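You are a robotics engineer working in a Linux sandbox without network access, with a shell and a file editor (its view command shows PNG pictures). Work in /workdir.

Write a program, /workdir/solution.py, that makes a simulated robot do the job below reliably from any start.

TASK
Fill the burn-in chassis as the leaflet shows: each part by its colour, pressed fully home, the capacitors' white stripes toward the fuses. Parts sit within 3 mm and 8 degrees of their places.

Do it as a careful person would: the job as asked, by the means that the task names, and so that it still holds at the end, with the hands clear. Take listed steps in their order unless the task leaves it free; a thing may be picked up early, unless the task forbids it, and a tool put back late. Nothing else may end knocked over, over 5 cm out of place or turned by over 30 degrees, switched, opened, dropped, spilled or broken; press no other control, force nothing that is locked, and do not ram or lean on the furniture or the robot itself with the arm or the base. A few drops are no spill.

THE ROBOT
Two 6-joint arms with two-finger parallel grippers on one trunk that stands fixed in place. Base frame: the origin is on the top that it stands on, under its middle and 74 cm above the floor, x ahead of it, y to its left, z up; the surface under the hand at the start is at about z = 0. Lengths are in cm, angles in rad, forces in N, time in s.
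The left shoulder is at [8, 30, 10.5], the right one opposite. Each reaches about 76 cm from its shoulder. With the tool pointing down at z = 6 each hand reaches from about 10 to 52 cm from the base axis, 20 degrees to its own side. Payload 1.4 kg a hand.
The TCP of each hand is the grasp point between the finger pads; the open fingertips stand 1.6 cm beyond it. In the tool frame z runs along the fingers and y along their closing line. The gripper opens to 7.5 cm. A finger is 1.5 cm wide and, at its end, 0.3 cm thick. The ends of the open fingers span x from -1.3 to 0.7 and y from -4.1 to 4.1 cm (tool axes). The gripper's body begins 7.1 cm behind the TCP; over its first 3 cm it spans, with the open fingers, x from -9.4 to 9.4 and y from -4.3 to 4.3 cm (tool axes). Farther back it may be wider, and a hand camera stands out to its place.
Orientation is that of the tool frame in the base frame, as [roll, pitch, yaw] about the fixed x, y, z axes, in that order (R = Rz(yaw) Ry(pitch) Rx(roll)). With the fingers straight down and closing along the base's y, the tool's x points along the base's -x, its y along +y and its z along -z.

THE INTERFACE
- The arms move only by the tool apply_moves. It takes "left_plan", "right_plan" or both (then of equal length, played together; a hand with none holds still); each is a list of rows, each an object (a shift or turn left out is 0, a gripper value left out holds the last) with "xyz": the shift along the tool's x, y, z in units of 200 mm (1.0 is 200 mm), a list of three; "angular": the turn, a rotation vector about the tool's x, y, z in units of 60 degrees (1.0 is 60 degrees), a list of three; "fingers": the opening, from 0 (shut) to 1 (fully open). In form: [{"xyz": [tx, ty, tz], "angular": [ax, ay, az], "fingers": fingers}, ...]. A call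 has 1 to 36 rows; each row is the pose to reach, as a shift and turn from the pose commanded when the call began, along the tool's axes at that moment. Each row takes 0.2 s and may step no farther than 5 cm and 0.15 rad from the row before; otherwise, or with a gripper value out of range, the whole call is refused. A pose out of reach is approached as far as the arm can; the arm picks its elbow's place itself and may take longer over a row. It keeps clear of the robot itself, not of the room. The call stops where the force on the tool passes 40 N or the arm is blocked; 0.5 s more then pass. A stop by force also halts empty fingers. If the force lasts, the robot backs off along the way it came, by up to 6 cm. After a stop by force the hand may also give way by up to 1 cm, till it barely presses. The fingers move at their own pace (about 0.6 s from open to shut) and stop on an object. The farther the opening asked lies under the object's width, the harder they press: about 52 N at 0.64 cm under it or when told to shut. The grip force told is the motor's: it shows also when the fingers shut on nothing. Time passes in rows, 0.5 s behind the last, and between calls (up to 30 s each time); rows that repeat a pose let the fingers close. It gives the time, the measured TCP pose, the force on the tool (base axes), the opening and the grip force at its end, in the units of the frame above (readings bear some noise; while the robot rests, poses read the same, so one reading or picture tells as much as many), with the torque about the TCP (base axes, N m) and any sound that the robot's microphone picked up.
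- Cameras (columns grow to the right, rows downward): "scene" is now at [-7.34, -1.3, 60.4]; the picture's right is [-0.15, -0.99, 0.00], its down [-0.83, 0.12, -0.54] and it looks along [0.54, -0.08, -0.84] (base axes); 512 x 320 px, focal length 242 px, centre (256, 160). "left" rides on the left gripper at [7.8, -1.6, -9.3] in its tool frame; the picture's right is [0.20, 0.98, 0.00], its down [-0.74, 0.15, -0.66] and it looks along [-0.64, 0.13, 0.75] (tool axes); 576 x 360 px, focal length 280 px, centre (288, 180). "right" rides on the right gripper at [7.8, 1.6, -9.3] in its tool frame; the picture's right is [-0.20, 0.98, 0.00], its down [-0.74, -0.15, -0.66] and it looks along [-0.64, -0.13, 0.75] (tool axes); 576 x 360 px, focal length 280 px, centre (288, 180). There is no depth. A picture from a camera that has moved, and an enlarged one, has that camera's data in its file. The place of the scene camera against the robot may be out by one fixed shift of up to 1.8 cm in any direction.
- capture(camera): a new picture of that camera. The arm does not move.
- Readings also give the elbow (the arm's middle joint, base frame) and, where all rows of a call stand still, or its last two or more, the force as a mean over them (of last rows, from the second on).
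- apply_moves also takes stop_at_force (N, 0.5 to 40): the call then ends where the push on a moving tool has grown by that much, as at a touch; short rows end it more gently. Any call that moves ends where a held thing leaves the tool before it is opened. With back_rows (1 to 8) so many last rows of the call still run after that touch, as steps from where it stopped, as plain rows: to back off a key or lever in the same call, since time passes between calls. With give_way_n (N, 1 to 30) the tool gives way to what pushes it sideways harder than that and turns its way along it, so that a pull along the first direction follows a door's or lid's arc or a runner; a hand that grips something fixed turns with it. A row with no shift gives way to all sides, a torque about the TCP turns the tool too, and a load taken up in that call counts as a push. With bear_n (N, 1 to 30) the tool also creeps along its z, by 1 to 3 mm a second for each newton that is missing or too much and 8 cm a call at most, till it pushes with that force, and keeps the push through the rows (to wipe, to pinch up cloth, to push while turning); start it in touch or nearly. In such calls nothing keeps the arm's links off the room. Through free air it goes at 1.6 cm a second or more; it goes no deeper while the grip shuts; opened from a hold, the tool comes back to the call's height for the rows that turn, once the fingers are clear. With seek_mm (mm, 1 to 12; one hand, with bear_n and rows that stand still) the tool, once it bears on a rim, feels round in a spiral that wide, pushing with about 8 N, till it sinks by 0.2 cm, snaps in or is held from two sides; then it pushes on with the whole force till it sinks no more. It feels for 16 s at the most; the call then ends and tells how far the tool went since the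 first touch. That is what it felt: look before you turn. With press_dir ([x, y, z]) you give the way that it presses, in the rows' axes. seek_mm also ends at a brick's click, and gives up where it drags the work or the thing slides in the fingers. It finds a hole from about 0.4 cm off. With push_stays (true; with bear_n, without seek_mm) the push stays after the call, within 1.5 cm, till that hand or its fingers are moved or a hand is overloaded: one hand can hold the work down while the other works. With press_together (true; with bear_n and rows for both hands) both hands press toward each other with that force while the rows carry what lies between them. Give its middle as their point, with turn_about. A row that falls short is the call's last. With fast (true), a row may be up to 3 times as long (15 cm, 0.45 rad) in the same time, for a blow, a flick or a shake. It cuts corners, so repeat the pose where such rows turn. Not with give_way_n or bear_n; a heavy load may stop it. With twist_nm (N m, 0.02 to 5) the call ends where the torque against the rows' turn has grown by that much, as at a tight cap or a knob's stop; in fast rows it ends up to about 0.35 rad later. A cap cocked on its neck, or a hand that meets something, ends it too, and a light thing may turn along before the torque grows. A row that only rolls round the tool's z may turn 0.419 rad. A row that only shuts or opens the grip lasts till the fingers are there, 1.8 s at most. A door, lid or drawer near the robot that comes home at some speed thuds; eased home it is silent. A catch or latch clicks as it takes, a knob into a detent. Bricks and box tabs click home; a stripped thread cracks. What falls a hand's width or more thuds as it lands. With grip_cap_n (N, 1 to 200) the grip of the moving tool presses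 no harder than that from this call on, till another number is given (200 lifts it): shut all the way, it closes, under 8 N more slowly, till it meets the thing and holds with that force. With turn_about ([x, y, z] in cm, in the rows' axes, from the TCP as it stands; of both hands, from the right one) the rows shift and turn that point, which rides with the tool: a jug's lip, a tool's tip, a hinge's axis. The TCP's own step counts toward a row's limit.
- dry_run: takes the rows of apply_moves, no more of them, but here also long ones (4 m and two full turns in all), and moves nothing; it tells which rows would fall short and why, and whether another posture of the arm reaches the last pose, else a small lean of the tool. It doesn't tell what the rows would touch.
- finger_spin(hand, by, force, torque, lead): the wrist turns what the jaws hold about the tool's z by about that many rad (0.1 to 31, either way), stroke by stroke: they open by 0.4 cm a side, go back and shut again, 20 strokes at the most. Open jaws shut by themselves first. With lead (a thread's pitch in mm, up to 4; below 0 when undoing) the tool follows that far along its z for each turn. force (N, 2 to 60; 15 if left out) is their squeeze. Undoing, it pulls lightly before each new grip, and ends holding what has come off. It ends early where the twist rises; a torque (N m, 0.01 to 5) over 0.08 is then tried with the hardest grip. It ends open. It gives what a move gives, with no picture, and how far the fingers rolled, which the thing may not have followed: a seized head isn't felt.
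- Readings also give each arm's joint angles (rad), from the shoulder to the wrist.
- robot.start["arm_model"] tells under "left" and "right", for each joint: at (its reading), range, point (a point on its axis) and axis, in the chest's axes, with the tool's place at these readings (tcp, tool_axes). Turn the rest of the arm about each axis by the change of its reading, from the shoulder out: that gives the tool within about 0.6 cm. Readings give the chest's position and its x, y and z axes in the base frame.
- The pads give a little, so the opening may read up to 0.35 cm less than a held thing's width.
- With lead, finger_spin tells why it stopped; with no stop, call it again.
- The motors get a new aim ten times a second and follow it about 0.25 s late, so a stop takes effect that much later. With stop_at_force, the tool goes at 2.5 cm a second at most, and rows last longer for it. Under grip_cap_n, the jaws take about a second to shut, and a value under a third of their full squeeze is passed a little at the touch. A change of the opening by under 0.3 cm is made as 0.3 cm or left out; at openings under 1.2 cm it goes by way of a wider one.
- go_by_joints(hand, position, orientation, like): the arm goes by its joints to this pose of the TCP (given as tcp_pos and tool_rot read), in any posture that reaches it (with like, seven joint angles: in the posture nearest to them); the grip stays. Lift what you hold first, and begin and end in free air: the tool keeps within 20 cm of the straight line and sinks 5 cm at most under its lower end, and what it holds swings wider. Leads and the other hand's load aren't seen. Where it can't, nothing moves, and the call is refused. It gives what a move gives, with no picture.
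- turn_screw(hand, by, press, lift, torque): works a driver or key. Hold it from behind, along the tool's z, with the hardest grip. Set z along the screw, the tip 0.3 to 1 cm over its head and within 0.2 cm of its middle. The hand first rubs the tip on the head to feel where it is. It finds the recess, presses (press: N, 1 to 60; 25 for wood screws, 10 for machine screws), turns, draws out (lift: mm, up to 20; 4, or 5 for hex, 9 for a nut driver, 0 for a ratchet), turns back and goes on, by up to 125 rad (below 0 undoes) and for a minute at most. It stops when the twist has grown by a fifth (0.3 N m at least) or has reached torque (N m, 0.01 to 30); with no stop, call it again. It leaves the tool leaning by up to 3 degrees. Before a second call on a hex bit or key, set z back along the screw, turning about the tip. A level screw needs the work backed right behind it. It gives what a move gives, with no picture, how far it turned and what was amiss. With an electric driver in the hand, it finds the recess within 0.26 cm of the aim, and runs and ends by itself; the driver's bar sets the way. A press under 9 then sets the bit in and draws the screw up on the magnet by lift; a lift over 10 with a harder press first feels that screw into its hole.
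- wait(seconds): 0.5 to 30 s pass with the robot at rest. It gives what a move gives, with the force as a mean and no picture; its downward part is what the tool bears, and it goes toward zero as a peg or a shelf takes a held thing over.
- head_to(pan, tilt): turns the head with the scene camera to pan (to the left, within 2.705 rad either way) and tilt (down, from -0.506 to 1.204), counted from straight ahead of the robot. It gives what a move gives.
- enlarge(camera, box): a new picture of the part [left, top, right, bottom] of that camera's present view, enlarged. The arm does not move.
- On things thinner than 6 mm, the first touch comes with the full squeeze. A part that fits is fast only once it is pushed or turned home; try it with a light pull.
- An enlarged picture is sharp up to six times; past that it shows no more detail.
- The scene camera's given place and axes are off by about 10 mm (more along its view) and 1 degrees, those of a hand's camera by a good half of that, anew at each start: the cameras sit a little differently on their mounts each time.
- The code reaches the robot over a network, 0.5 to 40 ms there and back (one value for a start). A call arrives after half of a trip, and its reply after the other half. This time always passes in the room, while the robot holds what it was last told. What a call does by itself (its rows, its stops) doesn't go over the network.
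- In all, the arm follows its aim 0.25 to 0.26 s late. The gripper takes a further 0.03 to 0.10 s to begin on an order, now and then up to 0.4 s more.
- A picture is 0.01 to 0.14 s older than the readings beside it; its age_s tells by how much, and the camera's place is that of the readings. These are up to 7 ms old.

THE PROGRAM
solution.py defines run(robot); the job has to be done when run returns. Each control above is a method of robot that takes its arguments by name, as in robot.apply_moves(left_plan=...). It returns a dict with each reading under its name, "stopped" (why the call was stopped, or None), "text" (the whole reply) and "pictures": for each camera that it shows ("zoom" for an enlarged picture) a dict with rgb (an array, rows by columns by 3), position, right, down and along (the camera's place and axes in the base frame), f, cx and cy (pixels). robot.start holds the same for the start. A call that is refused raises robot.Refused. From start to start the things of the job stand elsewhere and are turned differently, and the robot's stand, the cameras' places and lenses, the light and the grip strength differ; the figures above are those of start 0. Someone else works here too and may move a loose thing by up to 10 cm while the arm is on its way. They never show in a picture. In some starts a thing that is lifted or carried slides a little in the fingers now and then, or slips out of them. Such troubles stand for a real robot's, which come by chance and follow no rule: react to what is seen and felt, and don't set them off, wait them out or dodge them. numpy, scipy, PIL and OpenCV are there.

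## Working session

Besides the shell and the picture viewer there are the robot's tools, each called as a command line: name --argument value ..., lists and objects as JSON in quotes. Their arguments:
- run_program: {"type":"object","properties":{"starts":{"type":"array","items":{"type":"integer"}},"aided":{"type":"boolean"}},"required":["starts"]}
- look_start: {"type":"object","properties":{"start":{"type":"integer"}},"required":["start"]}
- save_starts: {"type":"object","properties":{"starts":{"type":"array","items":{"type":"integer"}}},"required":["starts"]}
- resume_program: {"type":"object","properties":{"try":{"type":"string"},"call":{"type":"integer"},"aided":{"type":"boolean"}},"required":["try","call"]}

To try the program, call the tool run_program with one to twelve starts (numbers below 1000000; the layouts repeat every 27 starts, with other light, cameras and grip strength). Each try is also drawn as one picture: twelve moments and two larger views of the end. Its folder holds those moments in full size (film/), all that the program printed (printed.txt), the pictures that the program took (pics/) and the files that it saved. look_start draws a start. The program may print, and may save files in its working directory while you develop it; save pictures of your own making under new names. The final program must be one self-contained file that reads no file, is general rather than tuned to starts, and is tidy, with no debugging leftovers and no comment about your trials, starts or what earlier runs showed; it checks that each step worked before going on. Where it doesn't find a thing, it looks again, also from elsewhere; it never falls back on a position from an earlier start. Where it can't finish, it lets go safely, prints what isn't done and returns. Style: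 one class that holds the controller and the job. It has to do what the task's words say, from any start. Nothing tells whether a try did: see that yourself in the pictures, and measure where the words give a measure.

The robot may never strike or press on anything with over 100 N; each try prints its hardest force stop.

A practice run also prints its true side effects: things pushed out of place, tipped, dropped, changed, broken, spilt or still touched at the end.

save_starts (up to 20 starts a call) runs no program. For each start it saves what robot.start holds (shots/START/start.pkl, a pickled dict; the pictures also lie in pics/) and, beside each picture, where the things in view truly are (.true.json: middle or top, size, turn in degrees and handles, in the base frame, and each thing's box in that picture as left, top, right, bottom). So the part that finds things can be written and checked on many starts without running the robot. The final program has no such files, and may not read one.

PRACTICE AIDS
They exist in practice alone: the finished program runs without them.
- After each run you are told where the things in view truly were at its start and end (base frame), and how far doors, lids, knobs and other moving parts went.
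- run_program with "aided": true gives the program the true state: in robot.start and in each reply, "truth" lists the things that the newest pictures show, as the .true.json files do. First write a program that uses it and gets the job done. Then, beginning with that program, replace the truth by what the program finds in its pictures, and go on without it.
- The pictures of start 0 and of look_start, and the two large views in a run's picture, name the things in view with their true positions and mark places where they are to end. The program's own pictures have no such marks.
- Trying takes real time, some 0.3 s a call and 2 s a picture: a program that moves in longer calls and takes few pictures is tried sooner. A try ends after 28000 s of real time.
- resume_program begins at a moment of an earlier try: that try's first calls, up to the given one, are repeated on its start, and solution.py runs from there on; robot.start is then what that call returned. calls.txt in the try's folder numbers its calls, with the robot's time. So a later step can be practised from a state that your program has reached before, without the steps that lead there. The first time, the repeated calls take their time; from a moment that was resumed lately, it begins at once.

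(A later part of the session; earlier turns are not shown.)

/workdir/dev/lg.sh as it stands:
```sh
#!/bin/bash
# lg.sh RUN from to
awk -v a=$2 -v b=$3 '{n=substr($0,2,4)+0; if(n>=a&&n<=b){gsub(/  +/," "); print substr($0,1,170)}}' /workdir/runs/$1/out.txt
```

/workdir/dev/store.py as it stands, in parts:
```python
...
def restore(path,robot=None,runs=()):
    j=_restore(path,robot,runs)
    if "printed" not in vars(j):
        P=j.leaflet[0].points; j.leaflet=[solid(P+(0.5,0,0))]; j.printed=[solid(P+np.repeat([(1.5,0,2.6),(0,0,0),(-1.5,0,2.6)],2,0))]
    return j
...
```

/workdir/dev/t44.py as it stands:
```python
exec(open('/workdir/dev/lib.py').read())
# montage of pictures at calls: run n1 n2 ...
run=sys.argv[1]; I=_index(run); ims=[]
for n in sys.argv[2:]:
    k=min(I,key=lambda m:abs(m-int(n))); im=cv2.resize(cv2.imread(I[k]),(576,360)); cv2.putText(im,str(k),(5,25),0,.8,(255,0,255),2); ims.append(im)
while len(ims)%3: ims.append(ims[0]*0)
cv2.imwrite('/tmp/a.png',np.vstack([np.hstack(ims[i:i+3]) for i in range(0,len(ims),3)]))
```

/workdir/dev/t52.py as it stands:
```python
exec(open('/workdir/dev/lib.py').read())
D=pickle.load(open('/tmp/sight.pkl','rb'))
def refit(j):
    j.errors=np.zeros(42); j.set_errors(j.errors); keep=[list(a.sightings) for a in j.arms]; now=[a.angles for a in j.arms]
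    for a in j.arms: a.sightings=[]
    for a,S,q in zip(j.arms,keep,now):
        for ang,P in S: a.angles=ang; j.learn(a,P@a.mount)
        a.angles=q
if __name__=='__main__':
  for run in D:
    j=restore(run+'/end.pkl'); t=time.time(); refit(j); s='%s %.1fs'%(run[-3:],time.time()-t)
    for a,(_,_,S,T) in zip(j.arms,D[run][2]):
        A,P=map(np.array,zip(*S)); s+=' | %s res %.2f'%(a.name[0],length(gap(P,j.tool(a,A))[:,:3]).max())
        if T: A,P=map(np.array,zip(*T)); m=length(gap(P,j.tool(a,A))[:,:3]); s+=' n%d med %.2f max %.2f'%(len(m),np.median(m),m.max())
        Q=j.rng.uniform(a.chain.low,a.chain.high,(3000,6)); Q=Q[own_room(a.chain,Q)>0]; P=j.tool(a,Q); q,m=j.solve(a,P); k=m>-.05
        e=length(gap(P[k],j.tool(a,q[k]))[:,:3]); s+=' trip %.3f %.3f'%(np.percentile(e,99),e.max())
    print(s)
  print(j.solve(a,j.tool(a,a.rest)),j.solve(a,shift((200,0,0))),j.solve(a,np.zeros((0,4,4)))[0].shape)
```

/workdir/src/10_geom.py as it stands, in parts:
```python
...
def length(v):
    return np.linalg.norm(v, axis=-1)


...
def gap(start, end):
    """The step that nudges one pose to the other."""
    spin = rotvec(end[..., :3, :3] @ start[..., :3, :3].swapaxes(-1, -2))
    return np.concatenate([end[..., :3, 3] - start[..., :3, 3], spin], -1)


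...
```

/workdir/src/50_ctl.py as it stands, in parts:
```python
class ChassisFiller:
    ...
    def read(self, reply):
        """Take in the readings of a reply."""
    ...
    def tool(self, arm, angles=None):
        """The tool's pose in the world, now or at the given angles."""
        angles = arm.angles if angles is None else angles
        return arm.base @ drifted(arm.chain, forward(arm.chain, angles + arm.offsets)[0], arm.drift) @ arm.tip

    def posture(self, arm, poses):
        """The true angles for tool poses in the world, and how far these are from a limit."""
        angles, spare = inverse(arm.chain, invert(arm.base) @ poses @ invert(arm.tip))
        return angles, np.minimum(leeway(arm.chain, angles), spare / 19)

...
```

```bash
cd /workdir && cat > /tmp/q.py <<'E'
exec(open('/workdir/dev/t52.py').read().split("if __name__")[0])
for DRIFT in (.15,.16,.175):
  for run in ('045_start126','045_start128'):
    j=restore(run+'/end.pkl'); refit(j); a=j.arms[1]; S,T=D[run][2][1][2:]
    A,P=map(np.array,zip(*(S+T))); m=gap(P,j.tool(a,A)); print(DRIFT,run,a.offsets*57,a.drift,'rms %.3f'%np.sqrt((m[:,:3]**2).sum(1).mean()))
    for q,r,t in zip(A,m,j.posture(a,P)[0]):
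        if length(r[:3])>.33 and DRIFT==.16: print('   ',q,r*[1,1,1,57,57,57],(t-q)*57,t[3])
E
python3 /tmp/q.py; grep -n "align" runs/045_start116/out.txt | cut -c1-200 | sed 's/  */ /g'
```

```text
0.15 045_start126 [-0.45  0.44  0.38  6.69 -1.58  0.79] [ 2.9  -0.25 -0.32] rms 0.286
0.15 045_start128 [ 0.12 -0.31  0.22  5.87  1.5  -1.38] [ 2.54  0.49 -0.67] rms 0.186
0.16 045_start126 [-0.39  0.21  0.19  7.04 -1.63  0.81] [ 2.99 -0.3  -0.54] rms 0.267
    [ 0.53  0.24 -0.26 -0.08  0.02  1.28] [-0.26  0.16  0.42  0.34 -0.3   0.28] [-2.38  6.98 -9.44 10.34 -1.42 -0.9 ] 0.10326892640457386
    [ 0.53  0.26 -0.19 -0.18  0.03  1.24] [-0.36  0.32  0.35  0.24 -0.12  0.09] [-2.64  6.85 -9.39 10.19 -1.46 -1.35] 0.002645910106356286
    [ 0.53  0.27 -0.33 -0.04  0.01  1.25] [-0.38  0.15  0.55  0.22 -0.33  0.23] [-2.32  7.12 -9.6  10.33 -1.54 -0.89] 0.14531436560041566
    [ 0.51  0.24 -0.31 -0.08  0.04 -0.03] [-0.28  0.46  0.39  0.29 -0.1   0.62] [-2.61  6.27 -8.28  9.65 -1.46 -0.8 ] 0.0873100935632003
    [ 0.52  0.24 -0.23 -0.15  0.03 -0.05] [-0.21  0.11  0.34  0.17 -0.05 -0.28] [-2.23  6.61 -8.92  9.87 -1.55 -1.32] 0.019572552437119306
    [ 0.51  0.29 -0.38 -0.03  0.03 -0.04] [-0.24  0.22  0.46  0.23 -0.13  0.34] [-2.14  6.24 -8.4   9.82 -1.48 -0.6 ] 0.14654526621320807
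    [ 0.21  0.05  0.01 -0.17  0.03  0.18] [-0.09  0.31  0.15  0.09 -0.06  0.17] [-1.97  7.03 -8.78  9.24 -1.53 -0.6 ] -0.007078176709373718
0.16 045_start128 [-0.   -0.42  0.16  6.1   1.51 -1.43] [ 2.62  0.57 -0.77] rms 0.199
    [ 0.59  0.38 -0.53 -0.02 -0.03  1.43] [-0.24  0.03  0.39 -0.02 -0.29  0.35] [-0.84  5.83 -9.39  9.64  1.3  -1.91] 0.15299259070503135
0.175 045_start126 [ 0.25  0.26  0.54  6.64 -1.6   0.94] [ 2.96 -0.65 -0.36] rms 0.220
0.175 045_start128 [-0.18 -0.6   0.11  6.4   1.52 -1.52] [ 2.74  0.68 -0.92] rms 0.247
25:[ 132 202.2] align right [(0.3, 241, 0.9)] [ 0.19 -0.25 -0.3 ] [([37.5, -16.0, 2.5], -90.0)]
63:[ 209 308.4] align right [(0.3,), (0.8, 256, 0.97)] [ 0.11 0.35 -0.26] [([37.5, -16.0, 2.5], -90.0)]
85:[ 251 358.0] align scene [(0.3, 211, 0.99)] [ 0.01 -0. -0.04] []
252:[ 697 1012.2] align right [(0.3, 332, 0.95)] [ 0.37 -0.03 -0.02] [([37.5, -16.0, 2.5], -90.0)]
286:[ 765 1106.3] align right [(0.3, 240, 0.84)] [ 0.16 0.22 -0.12] [([37.5, -16.0, 2.5], -90.0)]
423:[1040 1490.4] align right [(0.3, 97, 0.78)] [ 0.02 -0.2 0.15] [([37.5, -16.0, 2.5], -90.0)]
435:[1062 1520.6] align right [(0.3, 130, 0.84)] [ 0.27 0.01 -0.14] [([37.5, -16.0, 2.5], -90.0)]
467:[1121 1600.8] align left [(0.3, 131, 0.9)] [-0.03 -0.19 -0.19] [([37.5, -16.0, 2.5], -90.0)]
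496:[1160 1626.7] align left [(0.3, 80, 0.67), (0.8, 80, 0.67), (2.0, 80, 0.67)] [-0.03 -0.19 -0.19] [([37.5, -16.0, 2.5], -90.0)]
502:[1166 1635.4] align left [(0.3, 71, 0.58), (0.8, 72, 0.58), (2.0, 71, 0.57)] [-0.03 -0.19 -0.19] [([37.5, -16.0, 2.5], -90.0)]
508:[1174 1640.0] align left [(0.3, 81, 0.66), (0.8, 83, 0.66), (2.0, 83, 0.67)] [-0.03 -0.19 -0.19] [([37.5, -16.0, 2.5], -90.0)]
515:[1182 1644.5] align left [(0.3, 63, 0.59), (0.8, 64, 0.61), (2.0, 62, 0.58)] [-0.03 -0.19 -0.19] [([37.5, -16.0, 2.5], -90.0)]
517:[1185 1646.8] align left [(0.3, 73, 0.68), (0.8, 71, 0.66), (2.0, 70, 0.66)] [-0.03 -0.19 -0.19] [([37.5, -16.0, 2.5], -90.0)]
521:[1189 1652.1] align left [(0.3, 70, 0.67), (0.8, 70, 0.67), (2.0, 70, 0.67)] [-0.03 -0.19 -0.19] [([37.5, -16.0, 2.5], -90.0)]
525:[1194 1657.4] align left [(0.3, 55, 0.59), (0.8, 57, 0.61), (2.0, 57, 0.61)] [-0.03 -0.19 -0.19] [([37.5, -16.0, 2.5], -90.0)]
527:[1197 1659.6] align left [(0.3, 65, 0.67), (0.8, 64, 0.66), (2.0, 65, 0.67)] [-0.03 -0.19 -0.19] [([37.5, -16.0, 2.5], -90.0)]
531:[1201 1662.2] align left [(0.3, 62, 0.61), (0.8, 61, 0.6), (2.0, 62, 0.61)] [-0.03 -0.19 -0.19] [([37.5, -16.0, 2.5], -90.0)]
533:[1204 1664.3] align left [(0.3, 61, 0.67), (0.8, 64, 0.66), (2.0, 65, 0.71)] [-0.03 -0.19 -0.19] [([37.5, -16.0, 2.5], -90.0)]
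543:[1217 1677.0] align left [(0.3, 60, 0.66), (0.8, 60, 0.65), (2.0, 61, 0.66)] [-0.03 -0.19 -0.19] [([37.5, -16.0, 2.5], -90.0)]
545:[1220 1679.2] align left [(0.3, 74, 0.66), (0.8, 75, 0.68), (2.0, 76, 0.68)] [-0.03 -0.19 -0.19] [([37.5, -16.0, 2.5], -90.0)]
549:[1224 1681.5] align left [(0.3, 72, 0.65), (0.8, 68, 0.61), (2.0, 70, 0.64)] [-0.03 -0.19 -0.19] [([37.5, -16.0, 2.5], -90.0)]
553:[1228 1683.7] align left [(0.3, 68, 0.61), (0.8, 66, 0.6), (2.0, 65, 0.6)] [-0.03 -0.19 -0.19] [([37.5, -16.0, 2.5], -90.0)]
557:[1232 1686.0] align left [(0.3, 72, 0.67), (0.8, 68, 0.63), (2.0, 66, 0.61)] [ 0.21 -0.02 0.18] [([37.5, -16.0, 2.5], -90.0)]
561:[1236 1688.3] align left [(0.3, 71, 0.64), (0.8, 74, 0.67), (2.0, 72, 0.65)] [ 0.21 -0.02 0.18] [([37.5, -16.0, 2.5], -90.0)]
567:[1241 1693.8] align left [(0.3, 73, 0.65), (0.8, 71, 0.63), (2.0, 72, 0.64)] [ 0.21 -0.02 0.18] [([37.5, -16.0, 2.5], -90.0)]
590:[1268 1713.3] align left [(0.3, 72, 0.68), (0.8, 73, 0.68), (2.0, 76, 0.7)] [ 0.21 -0.02 0.18] [([37.5, -16.0, 2.5], -90.0)]
594:[1272 1715.7] align left [(0.3, 71, 0.66), (0.8, 76, 0.69), (2.0, 73, 0.67)] [ 0.21 -0.02 0.18] [([37.5, -16.0, 2.5], -90.0)]
607:[1288 1724.7] align left [(0.3, 66, 0.63), (0.8, 65, 0.66), (2.0, 66, 0.67)] [-0.09 -0.22 -0.23] [([37.5, -16.0, 2.5], -90.0)]
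611:[1292 1726.9] align left [(0.3, 66, 0.61), (0.8, 62, 0.57), (2.0, 68, 0.61)] [-0.09 -0.22 -0.23] [([37.5, -16.0, 2.5], -90.0)]
615:[1296 1729.2] align left [(0.3, 65, 0.61), (0.8, 65, 0.61), (2.0, 65, 0.61)] [-0.09 -0.22 -0.23] [([37.5, -16.0, 2.5], -90.0)]
619:[1302 1736.7] align left [(0.3, 60, 0.53), (0.8,), (2.0, 59, 0.54)] [-0.09 -0.22 -0.23] [([37.5, -16.0, 2.5], -90.0)]
625:[1308 1742.1] align left [(0.3, 71, 0.68), (0.8, 65, 0.62), (2.0, 64, 0.62)] [-0.09 -0.22 -0.23] [([37.5, -16.0, 2.5], -90.0)]
629:[1312 1744.4] align left [(0.3, 75, 0.68), (0.8, 71, 0.67), (2.0, 75, 0.69)] [-0.09 -0.22 -0.23] [([37.5, -16.0, 2.5], -90.0)]
631:[1315 1746.6] align left [(0.3, 72, 0.68), (0.8, 71, 0.7), (2.0, 72, 0.7)] [-0.09 -0.22 -0.23] [([37.5, -16.0, 2.5], -90.0)]
634:[1321 1750.9] align left [(0.3, 66, 0.62), (0.8, 62, 0.58), (2.0, 75, 0.54)] [-0.09 5.15 -0.48] [([37.5, -16.0, 2.5], -90.0)]
640:[1326 1756.3] align left [(0.3,), (0.8,), (2.0,)] [-0.09 5.15 -0.48] [([37.5, -16.0, 2.5], -90.0)]
645:[1331 1765.7] align left [(0.3, 68, 0.52), (0.8,), (2.0, 67, 0.5)] [-0.09 5.15 -0.48] [([37.5, -16.0, 2.5], -90.0)]
648:[1335 1768.3] align left [(0.3, 72, 0.53), (0.8,), (2.0, 71, 0.54)] [-0.09 5.15 -0.48] [([37.5, -16.0, 2.5], -90.0)]
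652:[1339 1770.6] align left [(0.3, 70, 0.51), (0.8, 69, 0.5), (2.0, 76, 0.57)] [-0.09 5.15 -0.48] [([37.5, -16.0, 2.5], -90.0)]
656:[1343 1772.9] align left [(0.3, 71, 0.51), (0.8, 69, 0.5), (2.0, 70, 0.5)] [-0.09 5.15 -0.48] [([37.5, -16.0, 2.5], -90.0)]
660:[1347 1775.3] align left [(0.3, 63, 0.51), (0.8, 63, 0.5), (2.0,)] [-0.09 5.15 -0.48] [([37.5, -16.0, 2.5], -90.0)]
662:[1350 1777.5] align left [(0.3, 63, 0.49), (0.8, 62, 0.49), (2.0,)] [-0.09 5.15 -0.48] [([37.5, -16.0, 2.5], -90.0)]
666:[1354 1779.8] align left [(0.3,), (0.8,), (2.0, 59, 0.58)] [ 0.24 4.98 -0.54] [([37.5, -16.0, 2.5], -90.0)]
670:[1358 1782.2] align left [(0.3, 60, 0.57), (0.8,), (2.0, 59, 0.58)] [ 0.24 4.98 -0.54] [([37.5, -16.0, 2.5], -90.0)]
674:[1364 1789.8] align left [(0.3, 81, 0.54), (0.8, 83, 0.56), (2.0, 95, 0.64)] [ 0.09 -0.12 0.28] [([37.5, -16.0, 2.5], -90.0)]
723:[1461 1911.6] align right [(0.3, 168, 0.97)] [0.2 0.25 0.21] [([37.5, -16.0, 2.5], -90.0)]
814:[1659 2125.3] align scene [(0.3, 82, 0.77)] [ 0.02 -0.05 0.03] []
```

```bash
cd /workdir && dev/lg.sh 045_start116 1100 1400 | grep -v "align\| F \[\|press (" | cut -c1-130 | awk 'NR<45 || /\*\*|SEAT|PRESS|DONE|PICK|PASS|held/ || NR%4==0'; python3 dev/t44.py 045_start116 1160 1174 1204 1321 1326 1364
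```

```text
[1101 1565.7] closed right w 2.82 lean -91 roll -0 at [0.25 0. 1.21] miss [ 0.24 0.15 -0.12]
[1103 1567.6] held lean -91 roll 0 at [0.09 0.01 1.22] score 1.07 share 0.83 shown 0.96 moved 0.19
[1103 1567.6] err [0.06 0.16 0.12]
[1103 1567.6] PASS right cost 1.54
[1103 1567.6] meeting [ 0.38 -0.42 0.73 -0.33 -0.75 1.54] lean 18 roll -90 at [0.35 0. 1.52] room 0.44
[1106 1575.2] held lean -92 roll 0 at [0.07 0.01 1.24] score 1.18 share 0.93 shown 0.97 moved 0.03
[1106 1575.2] err [0.12 0.07 0.02]
[1108 1581.0] offered [ 0.07 -0.11 0.16 -0.01 -0.28 0.15]
[1114 1588.9] closed left w 1.02 lean 18 roll -90 at [0.32 0. 1.47] miss [ 0.03 -0.03 0.04]
[1118 1592.7] held lean 18 roll -90 at [0.19 0.03 1.42] score 0.51 share 0.93 shown 0.80 moved 0.16
[1118 1592.7] err [0.09 0.02 0.19]
[1119 1596.9] SEAT F2 left lean 18 roll -90 at [0.19 0.03 1.42]
[1122 1600.8] held lean 27 roll -90 at [0.29 0.02 1.32] score -0.07 share 0.57 shown 0.55 moved 0.42
[1122 1600.8] err [0.1 0.06 0.21]
[1126 1603.8] held lean 33 roll -89 at [0.28 0.02 1.47] score -0.06 share 0.55 shown 0.60 moved 0.32
[1126 1603.8] err [-0.04 0.21 -0.03]
[1126 1603.8] pins [-1.24 1.99 4.58 6.13 0.6 0.09] grip [0.28 0.02 1.47] err [-0.02 0.14 0.05]
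[1130 1606.0] held lean 30 roll -90 at [0.3 0.02 1.33] score 0.11 share 0.60 shown 0.63 moved 0.23
[1130 1606.0] err [0.03 0.21 0.08]
[1130 1606.0] pins [-2.35 3.47 3.29 -2.81 -0.44 0.26] grip [0.3 0.02 1.33] err [0.04 0.15 0.13]
[1134 1608.2] held lean 26 roll -90 at [0.34 0.01 1.18] score 0.03 share 0.57 shown 0.59 moved 0.28
[1134 1608.2] err [0.17 0.28 0.33]
[1134 1608.2] pins [-0.45 0.74 4.69 -4.1 -0.87 0.54] grip [0.34 0.01 1.18] err [0.01 0.22 0.26]
[1138 1610.5] held lean 26 roll -90 at [0.37 0.01 1.12] score -0.07 share 0.52 shown 0.58 moved 0.08
[1138 1610.5] err [0.08 0.33 0.31]
[1138 1610.5] pins [ 0.9 1.56 5.66 -0.55 0.33 -0.43] grip [0.37 0.01 1.12] err [-0.01 0.3 0.27]
[1142 1612.7] held lean 27 roll -89 at [0.24 0.03 1.39] score -0.04 share 0.52 shown 0.61 moved 0.35
[1142 1612.7] err [0.12 0.22 0.19]
[1142 1612.7] pins [ 1.46 -3.64 4.58 0.27 -0.19 -0.81] grip [0.24 0.03 1.39] err [0.03 0.05 0.16]
[1146 1614.9] held lean 35 roll -90 at [0.3 0.01 1.47] score 0.00 share 0.50 shown 0.64 moved 0.34
[1146 1614.9] err [ 0.23 0.25 -0.08]
[1146 1614.9] pins [-0.13 2.73 4.01 8.72 -0.13 -1.37] grip [0.3 0.01 1.47] err [ 0.07 0.14 -0.02]
[1150 1617.1] held lean 37 roll -90 at [0.34 0.01 1.43] score 0.09 share 0.48 shown 0.67 moved 0.10
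[1150 1617.1] err [ 0.06 0.26 -0.02]
[1150 1617.1] pins [-1.46 7.2 1.12 1.57 -0.03 0.4 ] grip [0.34 0.01 1.43] err [0.04 0.2 0.01]
[1157 1624.5] held lean 36 roll -90 at [0.35 0.01 1.39] score 0.13 share 0.52 shown 0.67 moved 0.07
[1157 1624.5] err [-0.02 0.33 0.04]
[1157 1624.5] pins [ 1.46 0.3 2.93 -0.97 -0.25 0.16] grip [0.35 0.01 1.39] err [ 0.02 0.28 -0.01]
[1161 1626.7] held lean 39 roll -90 at [0.41 0.01 1.49] score 0.10 share 0.45 shown 0.70 moved 0.23
[1161 1626.7] ** Setback: the part is not seen in the fingers
[1164 1631.8] held lean 35 roll -90 at [0.35 0.02 1.39] score 0.07 share 0.49 shown 0.69 moved 0.03
[1164 1631.8] err [0.16 0.31 0.2 ]
[1164 1631.8] SEAT F2 left lean 35 roll -90 at [0.35 0.02 1.39]
[1167 1635.4] held lean 35 roll -90 at [0.36 0.01 1.36] score 0.14 share 0.51 shown 0.68 moved 0.04
[1171 1637.8] held lean 34 roll -90 at [0.34 0.01 1.35] score 0.11 share 0.52 shown 0.65 moved 0.07
[1171 1637.8] pins [-0.59 0.06 5.51 -0.85 0.21 -0.16] grip [0.34 0.01 1.35] err [0.03 0.26 0.05]
[1175 1640.0] held lean 37 roll -90 at [ 0.43 -0. 1.27] score 0.14 share 0.48 shown 0.70 moved 0.23
[1179 1642.3] held lean 41 roll -90 at [0.41 0. 1.4 ] score 0.15 share 0.67 shown 0.70 moved 0.24
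[1185 1646.8] pins [ 0.78 0.08 2.55 -0.46 -1.91 -1.67] grip [0.38 0. 1.43] err [ 0.01 0.25 -0.05]
[1198 1659.6] held lean 42 roll -90 at [ 0.46 -0.01 1.36] score 0.21 share 0.67 shown 0.72 moved 0.23
[1198 1659.6] err [-0.13 0.45 -0.07]
[1209 1669.6] held lean 39 roll -90 at [0.33 0.01 1.52] score 0.18 share 0.71 shown 0.70 moved 0.17
[1217 1677.0] pins [ 1.94 -1.92 4.13 -3.41 -0.5 1.6 ] grip [0.37 0. 1.48] err [ 0.06 -0.07 -0.09]
[1221 1679.2] held lean 38 roll -90 at [0.34 0.01 1.45] score 0.23 share 0.71 shown 0.70 moved 0.08
[1225 1681.5] held lean 36 roll -90 at [0.32 0.01 1.44] score 0.25 share 0.72 shown 0.69 moved 0.08
[1229 1683.7] held lean 35 roll -90 at [0.32 0.01 1.42] score 0.12 share 0.51 shown 0.68 moved 0.04
[1229 1683.7] err [0.18 0.25 0. ]
[1233 1686.0] held lean 35 roll -90 at [0.33 0.01 1.4 ] score 0.15 share 0.52 shown 0.69 moved 0.03
[1233 1686.0] pins [ 0.01 -2.12 3.65 -3.31 -1.54 -0.52] grip [0.33 0.01 1.4 ] err [ 0.35 0.05 -0.04]
[1237 1688.3] held lean 33 roll -90 at [0.32 0.01 1.39] score 0.17 share 0.57 shown 0.68 moved 0.07
[1242 1693.8] held lean 32 roll -90 at [0.3 0.01 1.41] score 0.17 share 0.60 shown 0.67 moved 0.05
[1246 1696.0] held lean 36 roll -90 at [ 0.38 -0. 1.31] score 0.20 share 0.53 shown 0.72 moved 0.22
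[1246 1696.0] err [0.22 0.45 0.08]
[1250 1698.2] held lean 35 roll -90 at [ 0.36 -0. 1.33] score 0.14 share 0.54 shown 0.68 moved 0.05
[1250 1698.2] pins [-0.18 2.17 4.39 -1.31 -0.1 -0.01] grip [ 0.36 -0. 1.33] err [0.37 0.12 0.04]
[1254 1700.5] held lean 35 roll -90 at [ 0.35 -0. 1.35] score 0.13 share 0.53 shown 0.67 moved 0.03
[1258 1702.8] held lean 34 roll -90 at [0.34 0. 1.36] score 0.14 share 0.55 shown 0.68 moved 0.03
[1263 1708.1] held lean 34 roll -90 at [0.34 0. 1.35] score 0.12 share 0.58 shown 0.67 moved 0.01
[1263 1708.1] err [0.14 0.38 0.05]
[1269 1713.3] held lean 33 roll -90 at [0.33 0. 1.37] score 0.10 share 0.50 shown 0.67 moved 0.04
[1269 1713.3] pins [ 0.04 1.71 1.15 -2.91 -0. 0.68] grip [0.33 0. 1.37] err [0.29 0.02 0.01]
[1273 1715.7] held lean 28 roll -90 at [0.3 0.01 1.3 ] score 0.15 share 0.62 shown 0.64 moved 0.22
[1277 1718.1] held lean 35 roll -89 at [0.2 0.03 1.68] score 0.01 share 0.53 shown 0.64 moved 0.59
[1281 1720.3] held lean 39 roll -89 at [0.24 0.02 1.71] score 0.10 share 0.57 shown 0.68 moved 0.18
[1281 1720.3] err [ 0.07 0.15 -0.26]
[1285 1722.5] held lean 40 roll -90 at [0.27 0.02 1.67] score 0.10 share 0.54 shown 0.71 moved 0.07
[1285 1722.5] pins [-0.32 2.82 1.44 1.22 0.1 -0.09] grip [0.27 0.02 1.67] err [ 0.36 -0.09 -0.26]
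[1289 1724.7] held lean 41 roll -90 at [0.35 0.01 1.54] score 0.14 share 0.57 shown 0.71 moved 0.18
[1293 1726.9] held lean 40 roll -90 at [ 0.39 -0. 1.41] score 0.21 share 0.67 shown 0.70 moved 0.17
[1303 1736.7] held lean 42 roll -90 at [0.37 0. 1.52] score 0.27 share 0.74 shown 0.75 moved 0.18
[1309 1742.1] held lean 41 roll -90 at [0.36 0.01 1.51] score 0.22 share 0.64 shown 0.74 moved 0.04
[1309 1742.1] err [-0.18 0.21 -0.21]
[1318 1748.8] pins [ 0.84 -0.19 4.9 -0.74 -0.98 -1.33] grip [0.35 0. 1.53] err [ 0.18 -0.1 -0.11]
[1322 1750.9] held lean 39 roll -90 at [0.37 0.01 1.49] score 0.20 share 0.64 shown 0.72 moved 0.08
[1326 1756.3] ** Setback: the sockets are not seen
[1329 1761.8] held lean 29 roll -91 at [ 0.56 -0.04 0.77] score 0.25 share 0.74 shown 0.75 moved 1.05
[1329 1761.8] SEAT F2 left lean 29 roll -91 at [ 0.56 -0.04 0.77]
[1332 1765.7] held lean 28 roll -90 at [ 0.47 -0.03 0.94] score 0.01 share 0.56 shown 0.60 moved 0.24
[1336 1768.3] held lean 27 roll -90 at [ 0.4 -0.01 1.07] score -0.03 share 0.53 shown 0.59 moved 0.17
[1336 1768.3] pins [ 0.74 -3. 28.04 -2.79 -0.48 0.08] grip [ 0.4 -0.01 1.07] err [0.01 0.57 0.4 ]
[1340 1770.6] held lean 26 roll -90 at [ 0.36 -0.01 1.14] score -0.03 share 0.57 shown 0.58 moved 0.11
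[1344 1772.9] held lean 32 roll -89 at [0.16 0.04 1.69] score -0.10 share 0.53 shown 0.60 moved 0.76
[1351 1777.5] held lean 22 roll -89 at [0.17 0.03 1.48] score 0.12 share 0.68 shown 0.64 moved 0.40
[1355 1779.8] held lean 21 roll -89 at [0.18 0.03 1.45] score 0.14 share 0.67 shown 0.63 moved 0.08
[1355 1779.8] err [0.36 0.03 0.21]
[1365 1789.8] held lean 17 roll -90 at [0.2 0.03 1.38] score -0.04 share 0.70 shown 0.56 moved 0.11
[1365 1789.8] err [0.12 0.02 0.21]
[1374 1796.3] pins [ 0.64 -2.43 5.13 -3.87 -2.5 0.45] grip [0.22 0.01 1.32] err [ 0.35 -0.27 0.11]
[1389 1810.9] pins [-0.11 0.03 2.05 -3.06 -0.8 -0.57] grip [0.27 0.01 1.2 ] err [ 0.32 -0.25 0.2 ]
```

View /tmp/a.png

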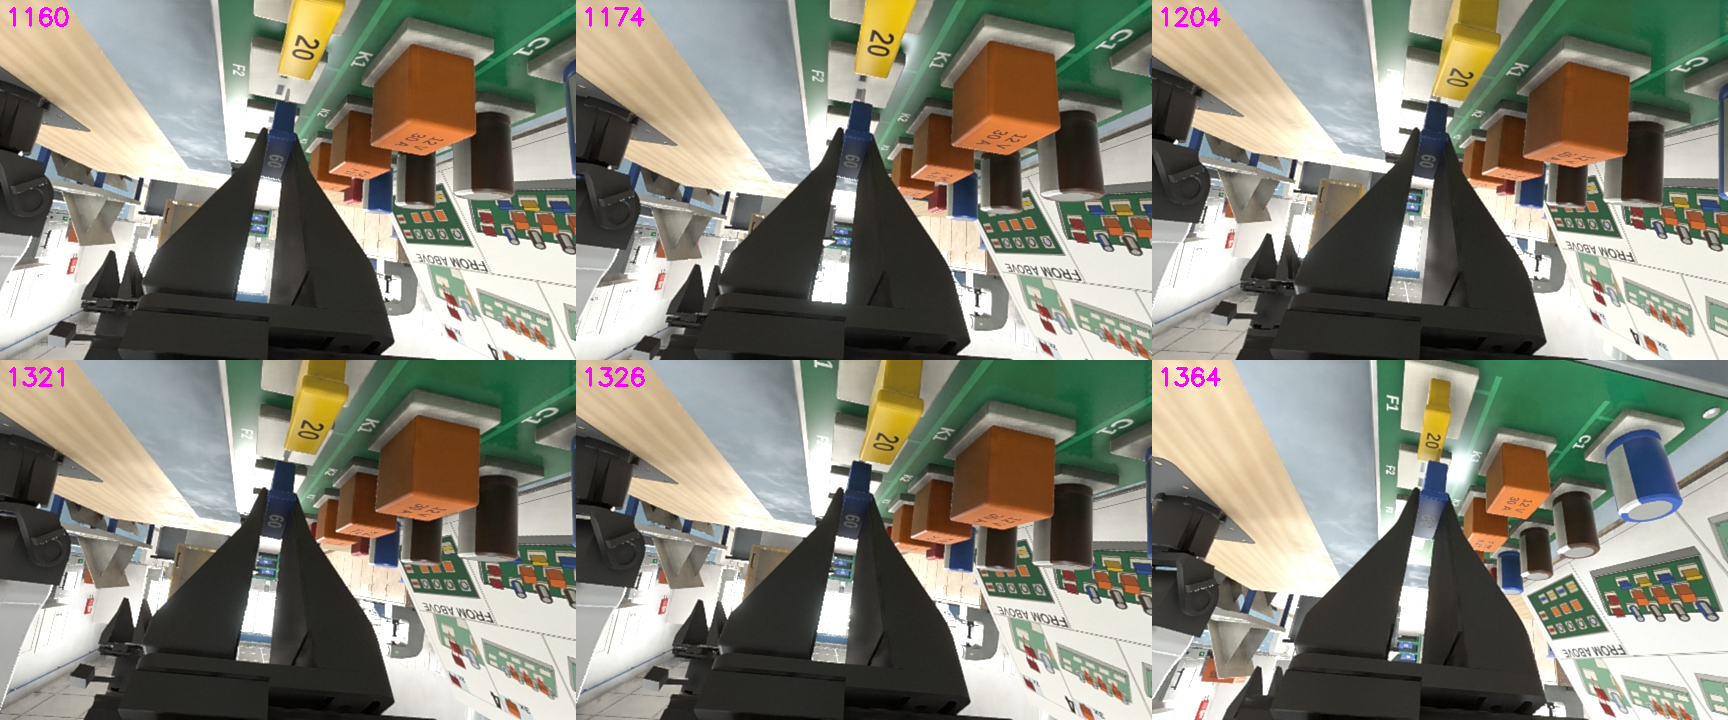

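```bash
cd /workdir && cat src/30_vision.py
```

```text
# ---------------------------------------------------------------- vision

# Hue, its range to either side, and least saturation, once the picture is white balanced.
HUES = {"red": (0, 10, 0.33), "orange": (23, 10, 0.27), "brown": (19, 11, 0.2),
        "yellow": (50, 9, 0.42), "blue": (220, 22, 0.33), "green": (150, 35, 0.17)}
DARK_PRINT = ("orange", "yellow")  # parts of other colours bear a white print
BOARD_COLOUR = np.array([0.9, 1.0, 1.07])
FAR = 999.0


def camera_pose(picture):
    axes = np.array([picture["right"], picture["down"], picture["along"]]).T
    return rigid(Rotation.from_matrix(axes).as_matrix(), picture["position"])


def make_view(picture, pose, gains):
    """A white balanced picture with its camera's pose."""
    rgb = cv2.GaussianBlur((picture["rgb"] * gains / 255).astype(np.float32), (0, 0), 0.8)
    return Record(rgb=rgb, hsv=cv2.cvtColor(rgb, cv2.COLOR_RGB2HSV), pose=pose, f=picture["f"],
                  centre=np.array([picture["cx"], picture["cy"]]) - 0.5,
                  size=np.array(rgb.shape[1::-1]), depth=np.full(rgb.shape[:2], FAR, np.float32))


def project(view, points):
    """The pixels and depths of points."""
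    local = (points - view.pose[:3, 3]) @ view.pose[:3, :3]
    depth = np.maximum(local[..., 2], 0.5)
    return view.centre + view.f * local[..., :2] / depth[..., None], depth


def rays(view, pixels):
    """The rays through pixels, each one unit of depth long."""
    flat = (pixels - view.centre) / view.f
    return np.concatenate([flat, np.ones_like(flat[..., :1])], -1) @ view.pose[:3, :3].T


def on_level(view, pixels, z):
    """Where the rays through pixels meet a level plane."""
    ray = rays(view, pixels)
    return view.pose[:3, 3] + ray * (z - view.pose[2, 3]) / np.minimum(ray[..., 2:], -1e-3)


def in_frame(view, pixels, margin=0):
    return ((pixels >= margin) & (pixels <= view.size - 1 - margin)).all(-1)


def lookup(image, pixels):
    """The image's values at the pixels, given as rows by columns by 2."""
    return cv2.remap(image, pixels.astype(np.float32), None, cv2.INTER_LINEAR, borderMode=cv2.BORDER_REPLICATE)


def depth_map(view, bodies):
    """How far off the nearest of the bodies is at each pixel."""
    depth = np.full(view.size[::-1] // 2, FAR, np.float32)
    for body in bodies:
        pixels, depths = project(view, body.points)
        low, high = np.zeros(2, int), view.size // 2
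        if depths.min() > 0.5:
            low, high = np.clip([pixels.min(0) / 2 - 1, pixels.max(0) / 2 + 2], low, high).astype(int)
        if depths.max() > 0.5 and (high > low).all():
            cells = grid(range(low[1], high[1]), range(low[0], high[0]))[:, ::-1]
            patch = depth[low[1]:high[1], low[0]:high[0]]
            hits = pierce(body, view.pose[:3, 3], rays(view, cells * 2 + 0.5))
            np.minimum(patch, hits.reshape(patch.shape), out=patch)
    return cv2.resize(depth, tuple(view.size), interpolation=cv2.INTER_NEAREST)


def mask_off(view, bodies):
    """The view with what lies behind the bodies marked as hidden."""
    return Record(**{**vars(view), "depth": depth_map(view, bodies)})


def reframed(view, frame):
    """The view with its camera's pose given in another frame."""
    return Record(**{**vars(view), "pose": invert(frame) @ view.pose})


def tint(view, colour):
    """How surely each pixel has the colour, from 0 to 1."""
    hue, saturation, value = cv2.split(view.hsv)
    if colour == "white":
        return ramp(saturation, 0.3, 0.12) * ramp(value, 0.2, 0.6)
    middle, width, least = HUES[colour]
    sure = ramp(abs((hue - middle + 180) % 360 - 180), width + 3, width - 3)
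    sure *= ramp(saturation, least - 0.06, least + 0.06) * ramp(saturation * value, 0.02, 0.05)
    vivid = np.maximum(ramp(saturation, 0.53, 0.63) * ramp(value, 0.3, 0.48), ramp(value, 0.6, 0.72))
    return sure * {"orange": 0.75 + 0.25 * vivid, "brown": 1 - vivid}.get(colour, 1)


def morph(image, operation, size):
    return cv2.morphologyEx(image, operation, np.ones([int(size / 2) * 2 + 3] * 2, np.uint8))


def evidence(view, shape, colour, scale):
    """How much each pixel speaks for each look of a patch, at so many pixels to the cm."""
    _, saturation, value = cv2.split(view.hsv)
    own, whiteness, level = tint(view, colour), value * (1 - saturation), value + 0.05
    grey = ramp(saturation, 0.13, 0.07) * ramp(value, 0.28, 0.4)
    against = 1 - 0.5 * np.maximum(ramp(saturation, 0.4, 0.55), ramp(value, 0.3, 0.2))
    glint = ramp(morph(whiteness, cv2.MORPH_TOPHAT, shape.thin * scale) / level, 0.1, 0.3)
    notch = morph(own, cv2.MORPH_BLACKHAT, shape.thin * scale)
    strokes = morph(*(value, cv2.MORPH_BLACKHAT) if colour in DARK_PRINT else (whiteness, cv2.MORPH_TOPHAT), scale / 4)
    return np.stack([own - against * (1 - own),
                     0.4 * grey + 0.4 * ramp(saturation, 0.26, 0.1) - 0.2 - own,
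                     0.9 * glint + notch - 0.55 - 1.1 * (1 - own) * ramp(saturation, 0.25, 0.45),
                     morph(ramp(strokes / level, 0.06, 0.2), cv2.MORPH_DILATE, scale / 5) - 0.5])


def agreement(view, maps, shape, skin, poses):
    """For each pose, the evidence summed over the pixels that the shape would cover."""
    local = (invert(view.pose) @ poses).astype(np.float32)
    patches = skin.T.astype(np.float32)
    x, y, z = (local[:, :3, :3] @ patches[:3] + local[:, :3, 3:]).swapaxes(0, 1)
    z = np.maximum(z, 0.5)
    u, v = x / z * np.float32(view.f) + np.float32(view.centre[0]), y / z * np.float32(view.f) + np.float32(view.centre[1])
    eye = invert(local)[:, :3, 3].astype(np.float32)
    facing = eye @ patches[3:6] - (patches[:3] * patches[3:6]).sum(0)
    pins = skin[:, 7] == METAL
    if pins.any():
        way = eye[:, :, None] - patches[:3, pins] + 1e-6
        ends = (np.array([-1, 1])[:, None, None, None] * shape.half[:, None] - patches[:3, pins]) / way
        facing[:, pins] *= np.maximum(ends.min(0).max(1), 0) > ends.max(0).min(1)
    width, height = view.size
    inside = (u > 0) & (u < width - 1) & (v > 0) & (v < height - 1)
    index = np.where(inside, (v + 0.5).astype(np.int32) * width + (u + 0.5).astype(np.int32), 0)
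    seen = inside & (facing > 0) & (z < view.depth.take(index) + 0.25)
    votes = maps.take(index + skin[:, 7].astype(np.int32) * width * height)
    mirror = ramp(facing / np.sqrt(x * x + y * y + z * z), 0.65, 0.3) * (skin[:, 7] == TINT)
    votes += mirror * (0.1 - votes.clip(max=0.1)) * shape.gloss  # a slanting surface mirrors other colours
    return (votes * seen * facing * patches[6] / (z * z * z)).sum(1) * view.f ** 2


def climb(score, poses, scatter, keep, rng, rounds=12):
    """Improve the best of the poses by ever smaller random steps; the best come first."""
    values = np.concatenate([score(batch) for batch in np.array_split(poses, len(poses) // 400 + 1)])
    best = np.argsort(-values)[:keep]
    poses, values = poses[best], values[best]
    for size in np.geomspace(1, 0.15, rounds):
        steps = rng.normal(size=(len(poses), 12, 6)) * scatter * size * (rng.random((len(poses), 12, 6)) < 0.6)
        trials = nudge(poses[:, None], steps)
        results = score(trials.reshape(-1, 4, 4)).reshape(len(poses), -1)
        better = results.max(1) > values
        poses[better] = trials[better, results.argmax(1)[better]]
        values = np.maximum(values, results.max(1))
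    return poses[np.argsort(-values)]


def outline(view, shape, pose):
    """Points on the border of the shape's tinted area, and its outward normals in the picture."""
    points, normals = [], []
    covered = np.zeros(view.depth.shape, np.uint8)
    for piece in shape.pieces:
        piece = carry(pose, piece)
        pixels, depth = project(view, piece)
        if depth.min() < 2 or not in_frame(view, pixels, -20).any():
            continue
        ring = cv2.convexHull(pixels.astype(np.float32), returnPoints=False)[:, 0]
        cv2.fillConvexPoly(covered, pixels[ring].round().astype(np.int32), 1)
        ring = np.r_[ring, ring[0]]
        sides = np.diff(pixels[ring], axis=0)
        arc = np.r_[0, np.cumsum(length(sides))]
        stops = np.arange(1, arc[-1], 4.0)
        points.append(np.stack([np.interp(stops, arc, piece[ring, i]) for i in range(3)], 1))
        normals.append(unit(sides[np.searchsorted(arc, stops) - 1]) @ [[0, -1], [1, 0]])
    if not points:
        return np.zeros((0, 3)), np.zeros((0, 2))
    points, normals = np.concatenate(points), np.concatenate(normals)
    keep = lookup(covered, (project(view, points)[0] + 2 * normals)[None])[0] == 0
    if shape.name == "capacitor":
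        keep &= ~on_stripe(carry(invert(pose), points), 0.3)
    elif shape.name == "chassis":
        keep &= carry(invert(pose), points)[:, 2] > SOCKET_TOP - 0.02  # the shaded sides have no clear edge
    else:  # a face that is seen nearly edge on mirrors what lies behind it
        sight = unit(view.pose[:3, 3] - points)
        out = normals @ view.pose[:3, :2].T
        out = unit(out - sight * np.sum(out * sight, 1, keepdims=True)) @ pose[:3, :3]
        facing = np.sum(np.sign(out) * (abs(out) > 0.96) * (sight @ pose[:3, :3]), 1)
        keep &= (facing < 0.015) | (facing > 0.2)
    spots = carry(pose, shape.marks[:, :3])
    across, up = shape.marks[:, 3:6] @ pose[:3, :3].T, shape.marks[:, 6:] @ pose[:3, :3].T
    along = project(view, spots + 0.01 * np.cross(up, across))[0] - project(view, spots)[0]
    sight = view.pose[:3, 3] - spots
    facing = np.sum(sight * up, 1) > length(sight) * np.maximum(0.3, 9 * length(sight) / view.f)
    return np.r_[points[keep], spots[facing]], np.r_[normals[keep], unit(along[facing]) @ [[0, 1], [-1, 0]]]


def edges(view, shape, pose, inner, reach):
    """Match the outline to the picture's edges, within the reach in cm.

    Gives how each point's pixel moves along its normal as the pose is nudged, how far off its
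    edge is, and how clear that is.
    """
    points, normals = outline(view, shape, pose)
    pixels, depth = project(view, points)
    keep = in_frame(view, pixels, 5)
    if keep.any():
        for offset in (-3, 0, 4):
            keep &= depth < lookup(view.depth, (pixels + offset * normals).round()[None])[0] + 0.3
    if not keep.any():
        return np.zeros((0, 6)), np.zeros(0), np.zeros(0)
    points, normals, pixels, depth = points[keep], normals[keep], pixels[keep], depth[keep]
    span = np.maximum(reach * view.f / depth, 2)[:, None]
    steps = np.arange(-int(span.max()) - 3, int(span.max()) + 4)
    lines = pixels[:, None] + steps[:, None] * normals[:, None]
    sideways = normals[:, None, ::-1] * [1.2, -1.2]
    colours = sum(lookup(view.rgb, lines + side * sideways) for side in (-1, 0, 1)) / 3
    slope = length(colours[:, 3:-1] - colours[:, 1:-3])
    member = lookup(inner, lines)
    drop = np.clip(member[:, :-6] - member[:, 6:], 0.33 * shape.gloss, 1)
    before, here, after = slope[:, :-2], slope[:, 1:-1], slope[:, 2:]
    steps = steps[3:-3]
    merit = np.sqrt(here) * drop * (here >= before) * (here > after) * ramp(abs(steps), span * 2, 0)
    best = np.arange(len(points)), (merit * (abs(steps) <= span)).argmax(1)
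    peak = 0.5 * (after - before)[best] / np.maximum((2 * here - before - after)[best], 1e-6)
    clarity = ramp(drop[best], 0.15, 0.6) * ramp(here[best], 0.01, 0.08) * (merit[best] > 0)
    slant = np.sum(normals * (pixels - view.centre), 1) / view.f
    pull = (np.c_[normals, -slant] * (view.f / depth)[:, None]) @ view.pose[:3, :3].T
    return np.c_[pull, np.cross(points - pose[:3, 3], pull)], steps[best[1]] + np.clip(peak, -1, 1), clarity


def refine(views, shape, colour, pose, slack, reaches=(0.35, 0.25, 0.15, 0.08, 0.05), prior=None, shifts=None):
    """Fit the shape's outline to the views, near the prior pose by the slack of each step.

    Views after the first may be off by a shift of their own. Gives the pose, these shifts,
    how many outline points match an edge, and their share of the visible ones.
    """
    prior = pose if prior is None else prior
    inner = [tint(view, colour) for view in views]
    shifts = np.zeros((len(views), 3)) if shifts is None else shifts
    stiffness = 1 / np.r_[slack, np.full(3 * len(views) - 3, 0.1)] ** 2
    for reach in reaches:
        rows, misses, weights = [], [], []
        for i, view in enumerate(views):
            pulls, miss, clarity = edges(view, shape, shift(shifts[i]) @ pose, inner[i], reach)
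            rows.append(np.concatenate([pulls] + [pulls[:, :3] * (i == k) for k in range(1, len(views))], 1))
            misses.append(miss)
            weights.append(clarity)
        rows, misses, weights = map(np.concatenate, (rows, misses, weights))
        scale = np.maximum(length(rows[:, :3]) * reach / 3, 0.9)
        drift = np.r_[gap(prior, pose), shifts[1:].ravel()]
        step = np.zeros(len(drift))
        for _ in range(5):
            trust = weights / (1 + ((misses - rows @ step) / scale) ** 2) ** 1.5 * 0.5
            belief = stiffness / (1 + stiffness * (drift + step) ** 2 / 9)
            information = rows.T * trust @ rows + np.diag(belief)
            step = np.linalg.solve(information, rows.T * trust @ misses - belief * drift)
        pose = nudge(pose, step[:6])
        shifts[1:] += step[6:].reshape(-1, 3)
    matched = np.sum((abs(misses - rows @ step) < 1.5) & (weights > 0.2))
    return Record(pose=pose, shifts=shifts, matched=matched, share=matched / max(len(misses), 1))


def fit_chassis(view, rng, doubt):
    """A fit that gives the camera's pose by the chassis, or None; the view's may be off by the doubt."""
    pose, reaches = np.eye(4), (0.3, 0.2, 0.12, 0.08, 0.05)
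    slack = doubt * np.array([1, 1, 0.6, 0.02, 0.02, 0.025])
    if doubt > 0.4:
        maps = 2 * np.stack([tint(view, "green"), tint(view, "white")]) - 1
        seeds = nudge(pose, rng.normal(size=(int(1200 * doubt), 6)) * slack)
        pose = climb(lambda poses: agreement(view, maps, CHASSIS, CHASSIS.coarse, poses),
                     seeds, slack / 3, 8, rng)[0]
        reaches = (0.9, 0.7, 0.5) + reaches
    fit = refine([view], CHASSIS, "white", pose, slack, reaches)
    fit.camera = invert(fit.pose) @ view.pose
    return fit if fit.share > 0.45 and fit.matched * fit.share > 30 else None


def board_colours(view):
    """The colours, with green as 1, of the kit board in a located and masked view."""
    pixels, depth = project(view, grid(spread(15, 1.5) - 1, spread(35, 1.5), [BOARD_TOP]))
    seen = in_frame(view, pixels, 2) & (depth < lookup(view.depth, pixels[None])[0] + 0.3)
    colours = lookup(view.rgb, pixels[None])[0]
    colours = colours[seen & (colours.min(1) > 0.25) & (colours.max(1) < 0.97)]
    return colours / colours[:, 1:2]


def clearance(shape, poses, bodies):
    return distance(bodies, carry(poses, shape.probes), 1.5).min(-1)


def plausibility(shape, poses, bodies):
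    """How well loose parts in these poses would rest among the bodies; 0 is best."""
    points = carry(poses, np.r_[shape.probes, shape.tips])
    room = distance(bodies, points, 1.5)
    sunk = np.maximum(-room[:, :len(shape.probes)].min(1) - 0.15, -points[..., 2].min(1) - 0.15)
    spans = (points - poses[:, None, :3, 3]) @ drum(1, [0], 8).T - 4 * np.maximum(room - 0.15, 0)[..., None]
    toppling = -spans.max(1).min(1)
    upright = abs(poses[:, 2, :3])
    lean = np.sqrt(np.maximum(1 - upright.max(1) ** 2, 0))
    if shape.name == "capacitor":
        lean = np.minimum(upright[:, 2], length(upright[:, :2]))
    return -0.6 * np.maximum(sunk, 0) - 0.12 * toppling.clip(0, 3) - 0.04 * ramp(lean, 0.05, 0.25)


def witness(view, shape, colour, pose):
    """What a view has to say on a part near this pose."""
    scale = view.f / project(view, pose[:3, 3])[1]
    return Record(view=view, shape=shape, area=shape.area * scale ** 2, maps=evidence(view, shape, colour, scale))


def rate(seen, poses, fine=False):
    """How well each of the poses agrees with a witness; about 1 for a clear match."""
    return agreement(seen.view, seen.maps, seen.shape, seen.shape.fine if fine else seen.shape.coarse, poses) / seen.area


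def resting_poses(view, shape, pixel, bodies, rng):
    """Poses in which a part that shows at the pixel could rest on the bodies."""
    faces = np.r_[about(EY, np.arange(4) * np.pi / 2), about(EX, [-np.pi / 2, np.pi / 2])]
    rolls = about(EZ, np.arange(0, 6.2, np.pi / 4) if shape.name == "capacitor" else np.zeros(1))
    flat = about(EZ, np.arange(0, 6.2, np.pi / 12))[:, None, None] @ faces[:, None] @ rolls
    spins = np.r_[flat.reshape(-1, 3, 3), Rotation.random(900, random_state=rng).as_matrix()]
    spots = np.array([on_level(view, pixel, z) for z in np.arange(0.5, 7.5, 0.4)])
    free = distance(bodies, spots) > 0.2
    poses = rigid(spins[:, None], spots[free][:10] if free.any() else spots[-1:])
    fits = clearance(shape, poses, bodies) > -0.25
    poses = poses[np.arange(len(poses)), np.where(fits.any(1), fits.argmax(1), -1)]
    return nudge(poses, rng.normal(size=(len(poses), 6)) * [0.35, 0.35, 0, 0, 0, 0])


def distinct(shape, poses, count):
    """The first few of the poses that differ in more than the part's symmetry."""
    chosen = []
    for pose in poses:
        if all(apart(shape, pose, other) > 0.45 for other in chosen) and len(chosen) < count:
            chosen.append(pose)
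    return chosen


def apart(shape, first, second):
    """How far the part's corners are from each other in two poses."""
    twins = [second] if shape.name == "capacitor" else [second, second @ HALF_TURN]
    return min(length(carry(first, shape.body.points) - carry(twin, shape.body.points)).max() for twin in twins)


def vote(seen, pose):
    """How well the witness agrees with each way round that a part with the outline of this pose may be."""
    return rate(seen, pose @ seen.shape.turns, True)


def best_shift(seen, pose):
    """The shift across the line of sight that best lays the pose on a witness."""
    steps = grid(*[np.linspace(-0.8, 0.8, 9)] * 2) @ seen.view.pose[:3, :2].T
    return steps[np.argmax(rate(seen, shift(steps) @ pose) - 0.08 * length(steps))]


def fit_loose(views, shape, colour, seeds, bodies, rng):
    """The pose of a loose part that best explains the views, searched for from the seeds."""
    witnesses = [witness(view, shape, colour, seeds[0]) for view in views]
    scatter = np.array([0.25, 0.25, 0.2, 0.15, 0.15, 0.15])
    guesses = []
    for seen in witnesses:
        def score(poses):
            return rate(seen, poses) + plausibility(shape, poses, bodies)
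        found = distinct(shape, climb(score, seeds, scatter, 30, rng), 4)
        twins = np.concatenate([pose @ shape.turns for pose in found[:2]])
        guesses += found + distinct(shape, climb(score, twins, scatter / 2, 16, rng, 6), 6)
    fits = []
    for guess in distinct(shape, guesses, 20):
        shifts = np.array([best_shift(seen, guess) for seen in witnesses])
        fit = refine(views, shape, colour, shift(shifts[0]) @ guess, [0.15, 0.15, 0.08, 0.06, 0.06, 0.06],
                     shifts=shifts - shifts[0])
        fit.ratings = [rate(seen, shift([offset]) @ fit.pose, True)[0] for seen, offset in zip(witnesses, fit.shifts)]
        fit.score = (fit.ratings[0] + 0.7 * np.maximum(fit.ratings[1:], 0).sum()) / (0.3 + 0.7 * len(views))
        fit.score += 0.15 * fit.share + plausibility(shape, fit.pose[None], bodies)[0] - 0.1 * length(fit.shifts).max()
        fits.append(fit)
    fit = max(fits, key=lambda fit: fit.score)
    fit.votes = sum(vote(seen, shift(offset) @ fit.pose) for seen, offset in zip(witnesses, fit.shifts))
    return fit
```

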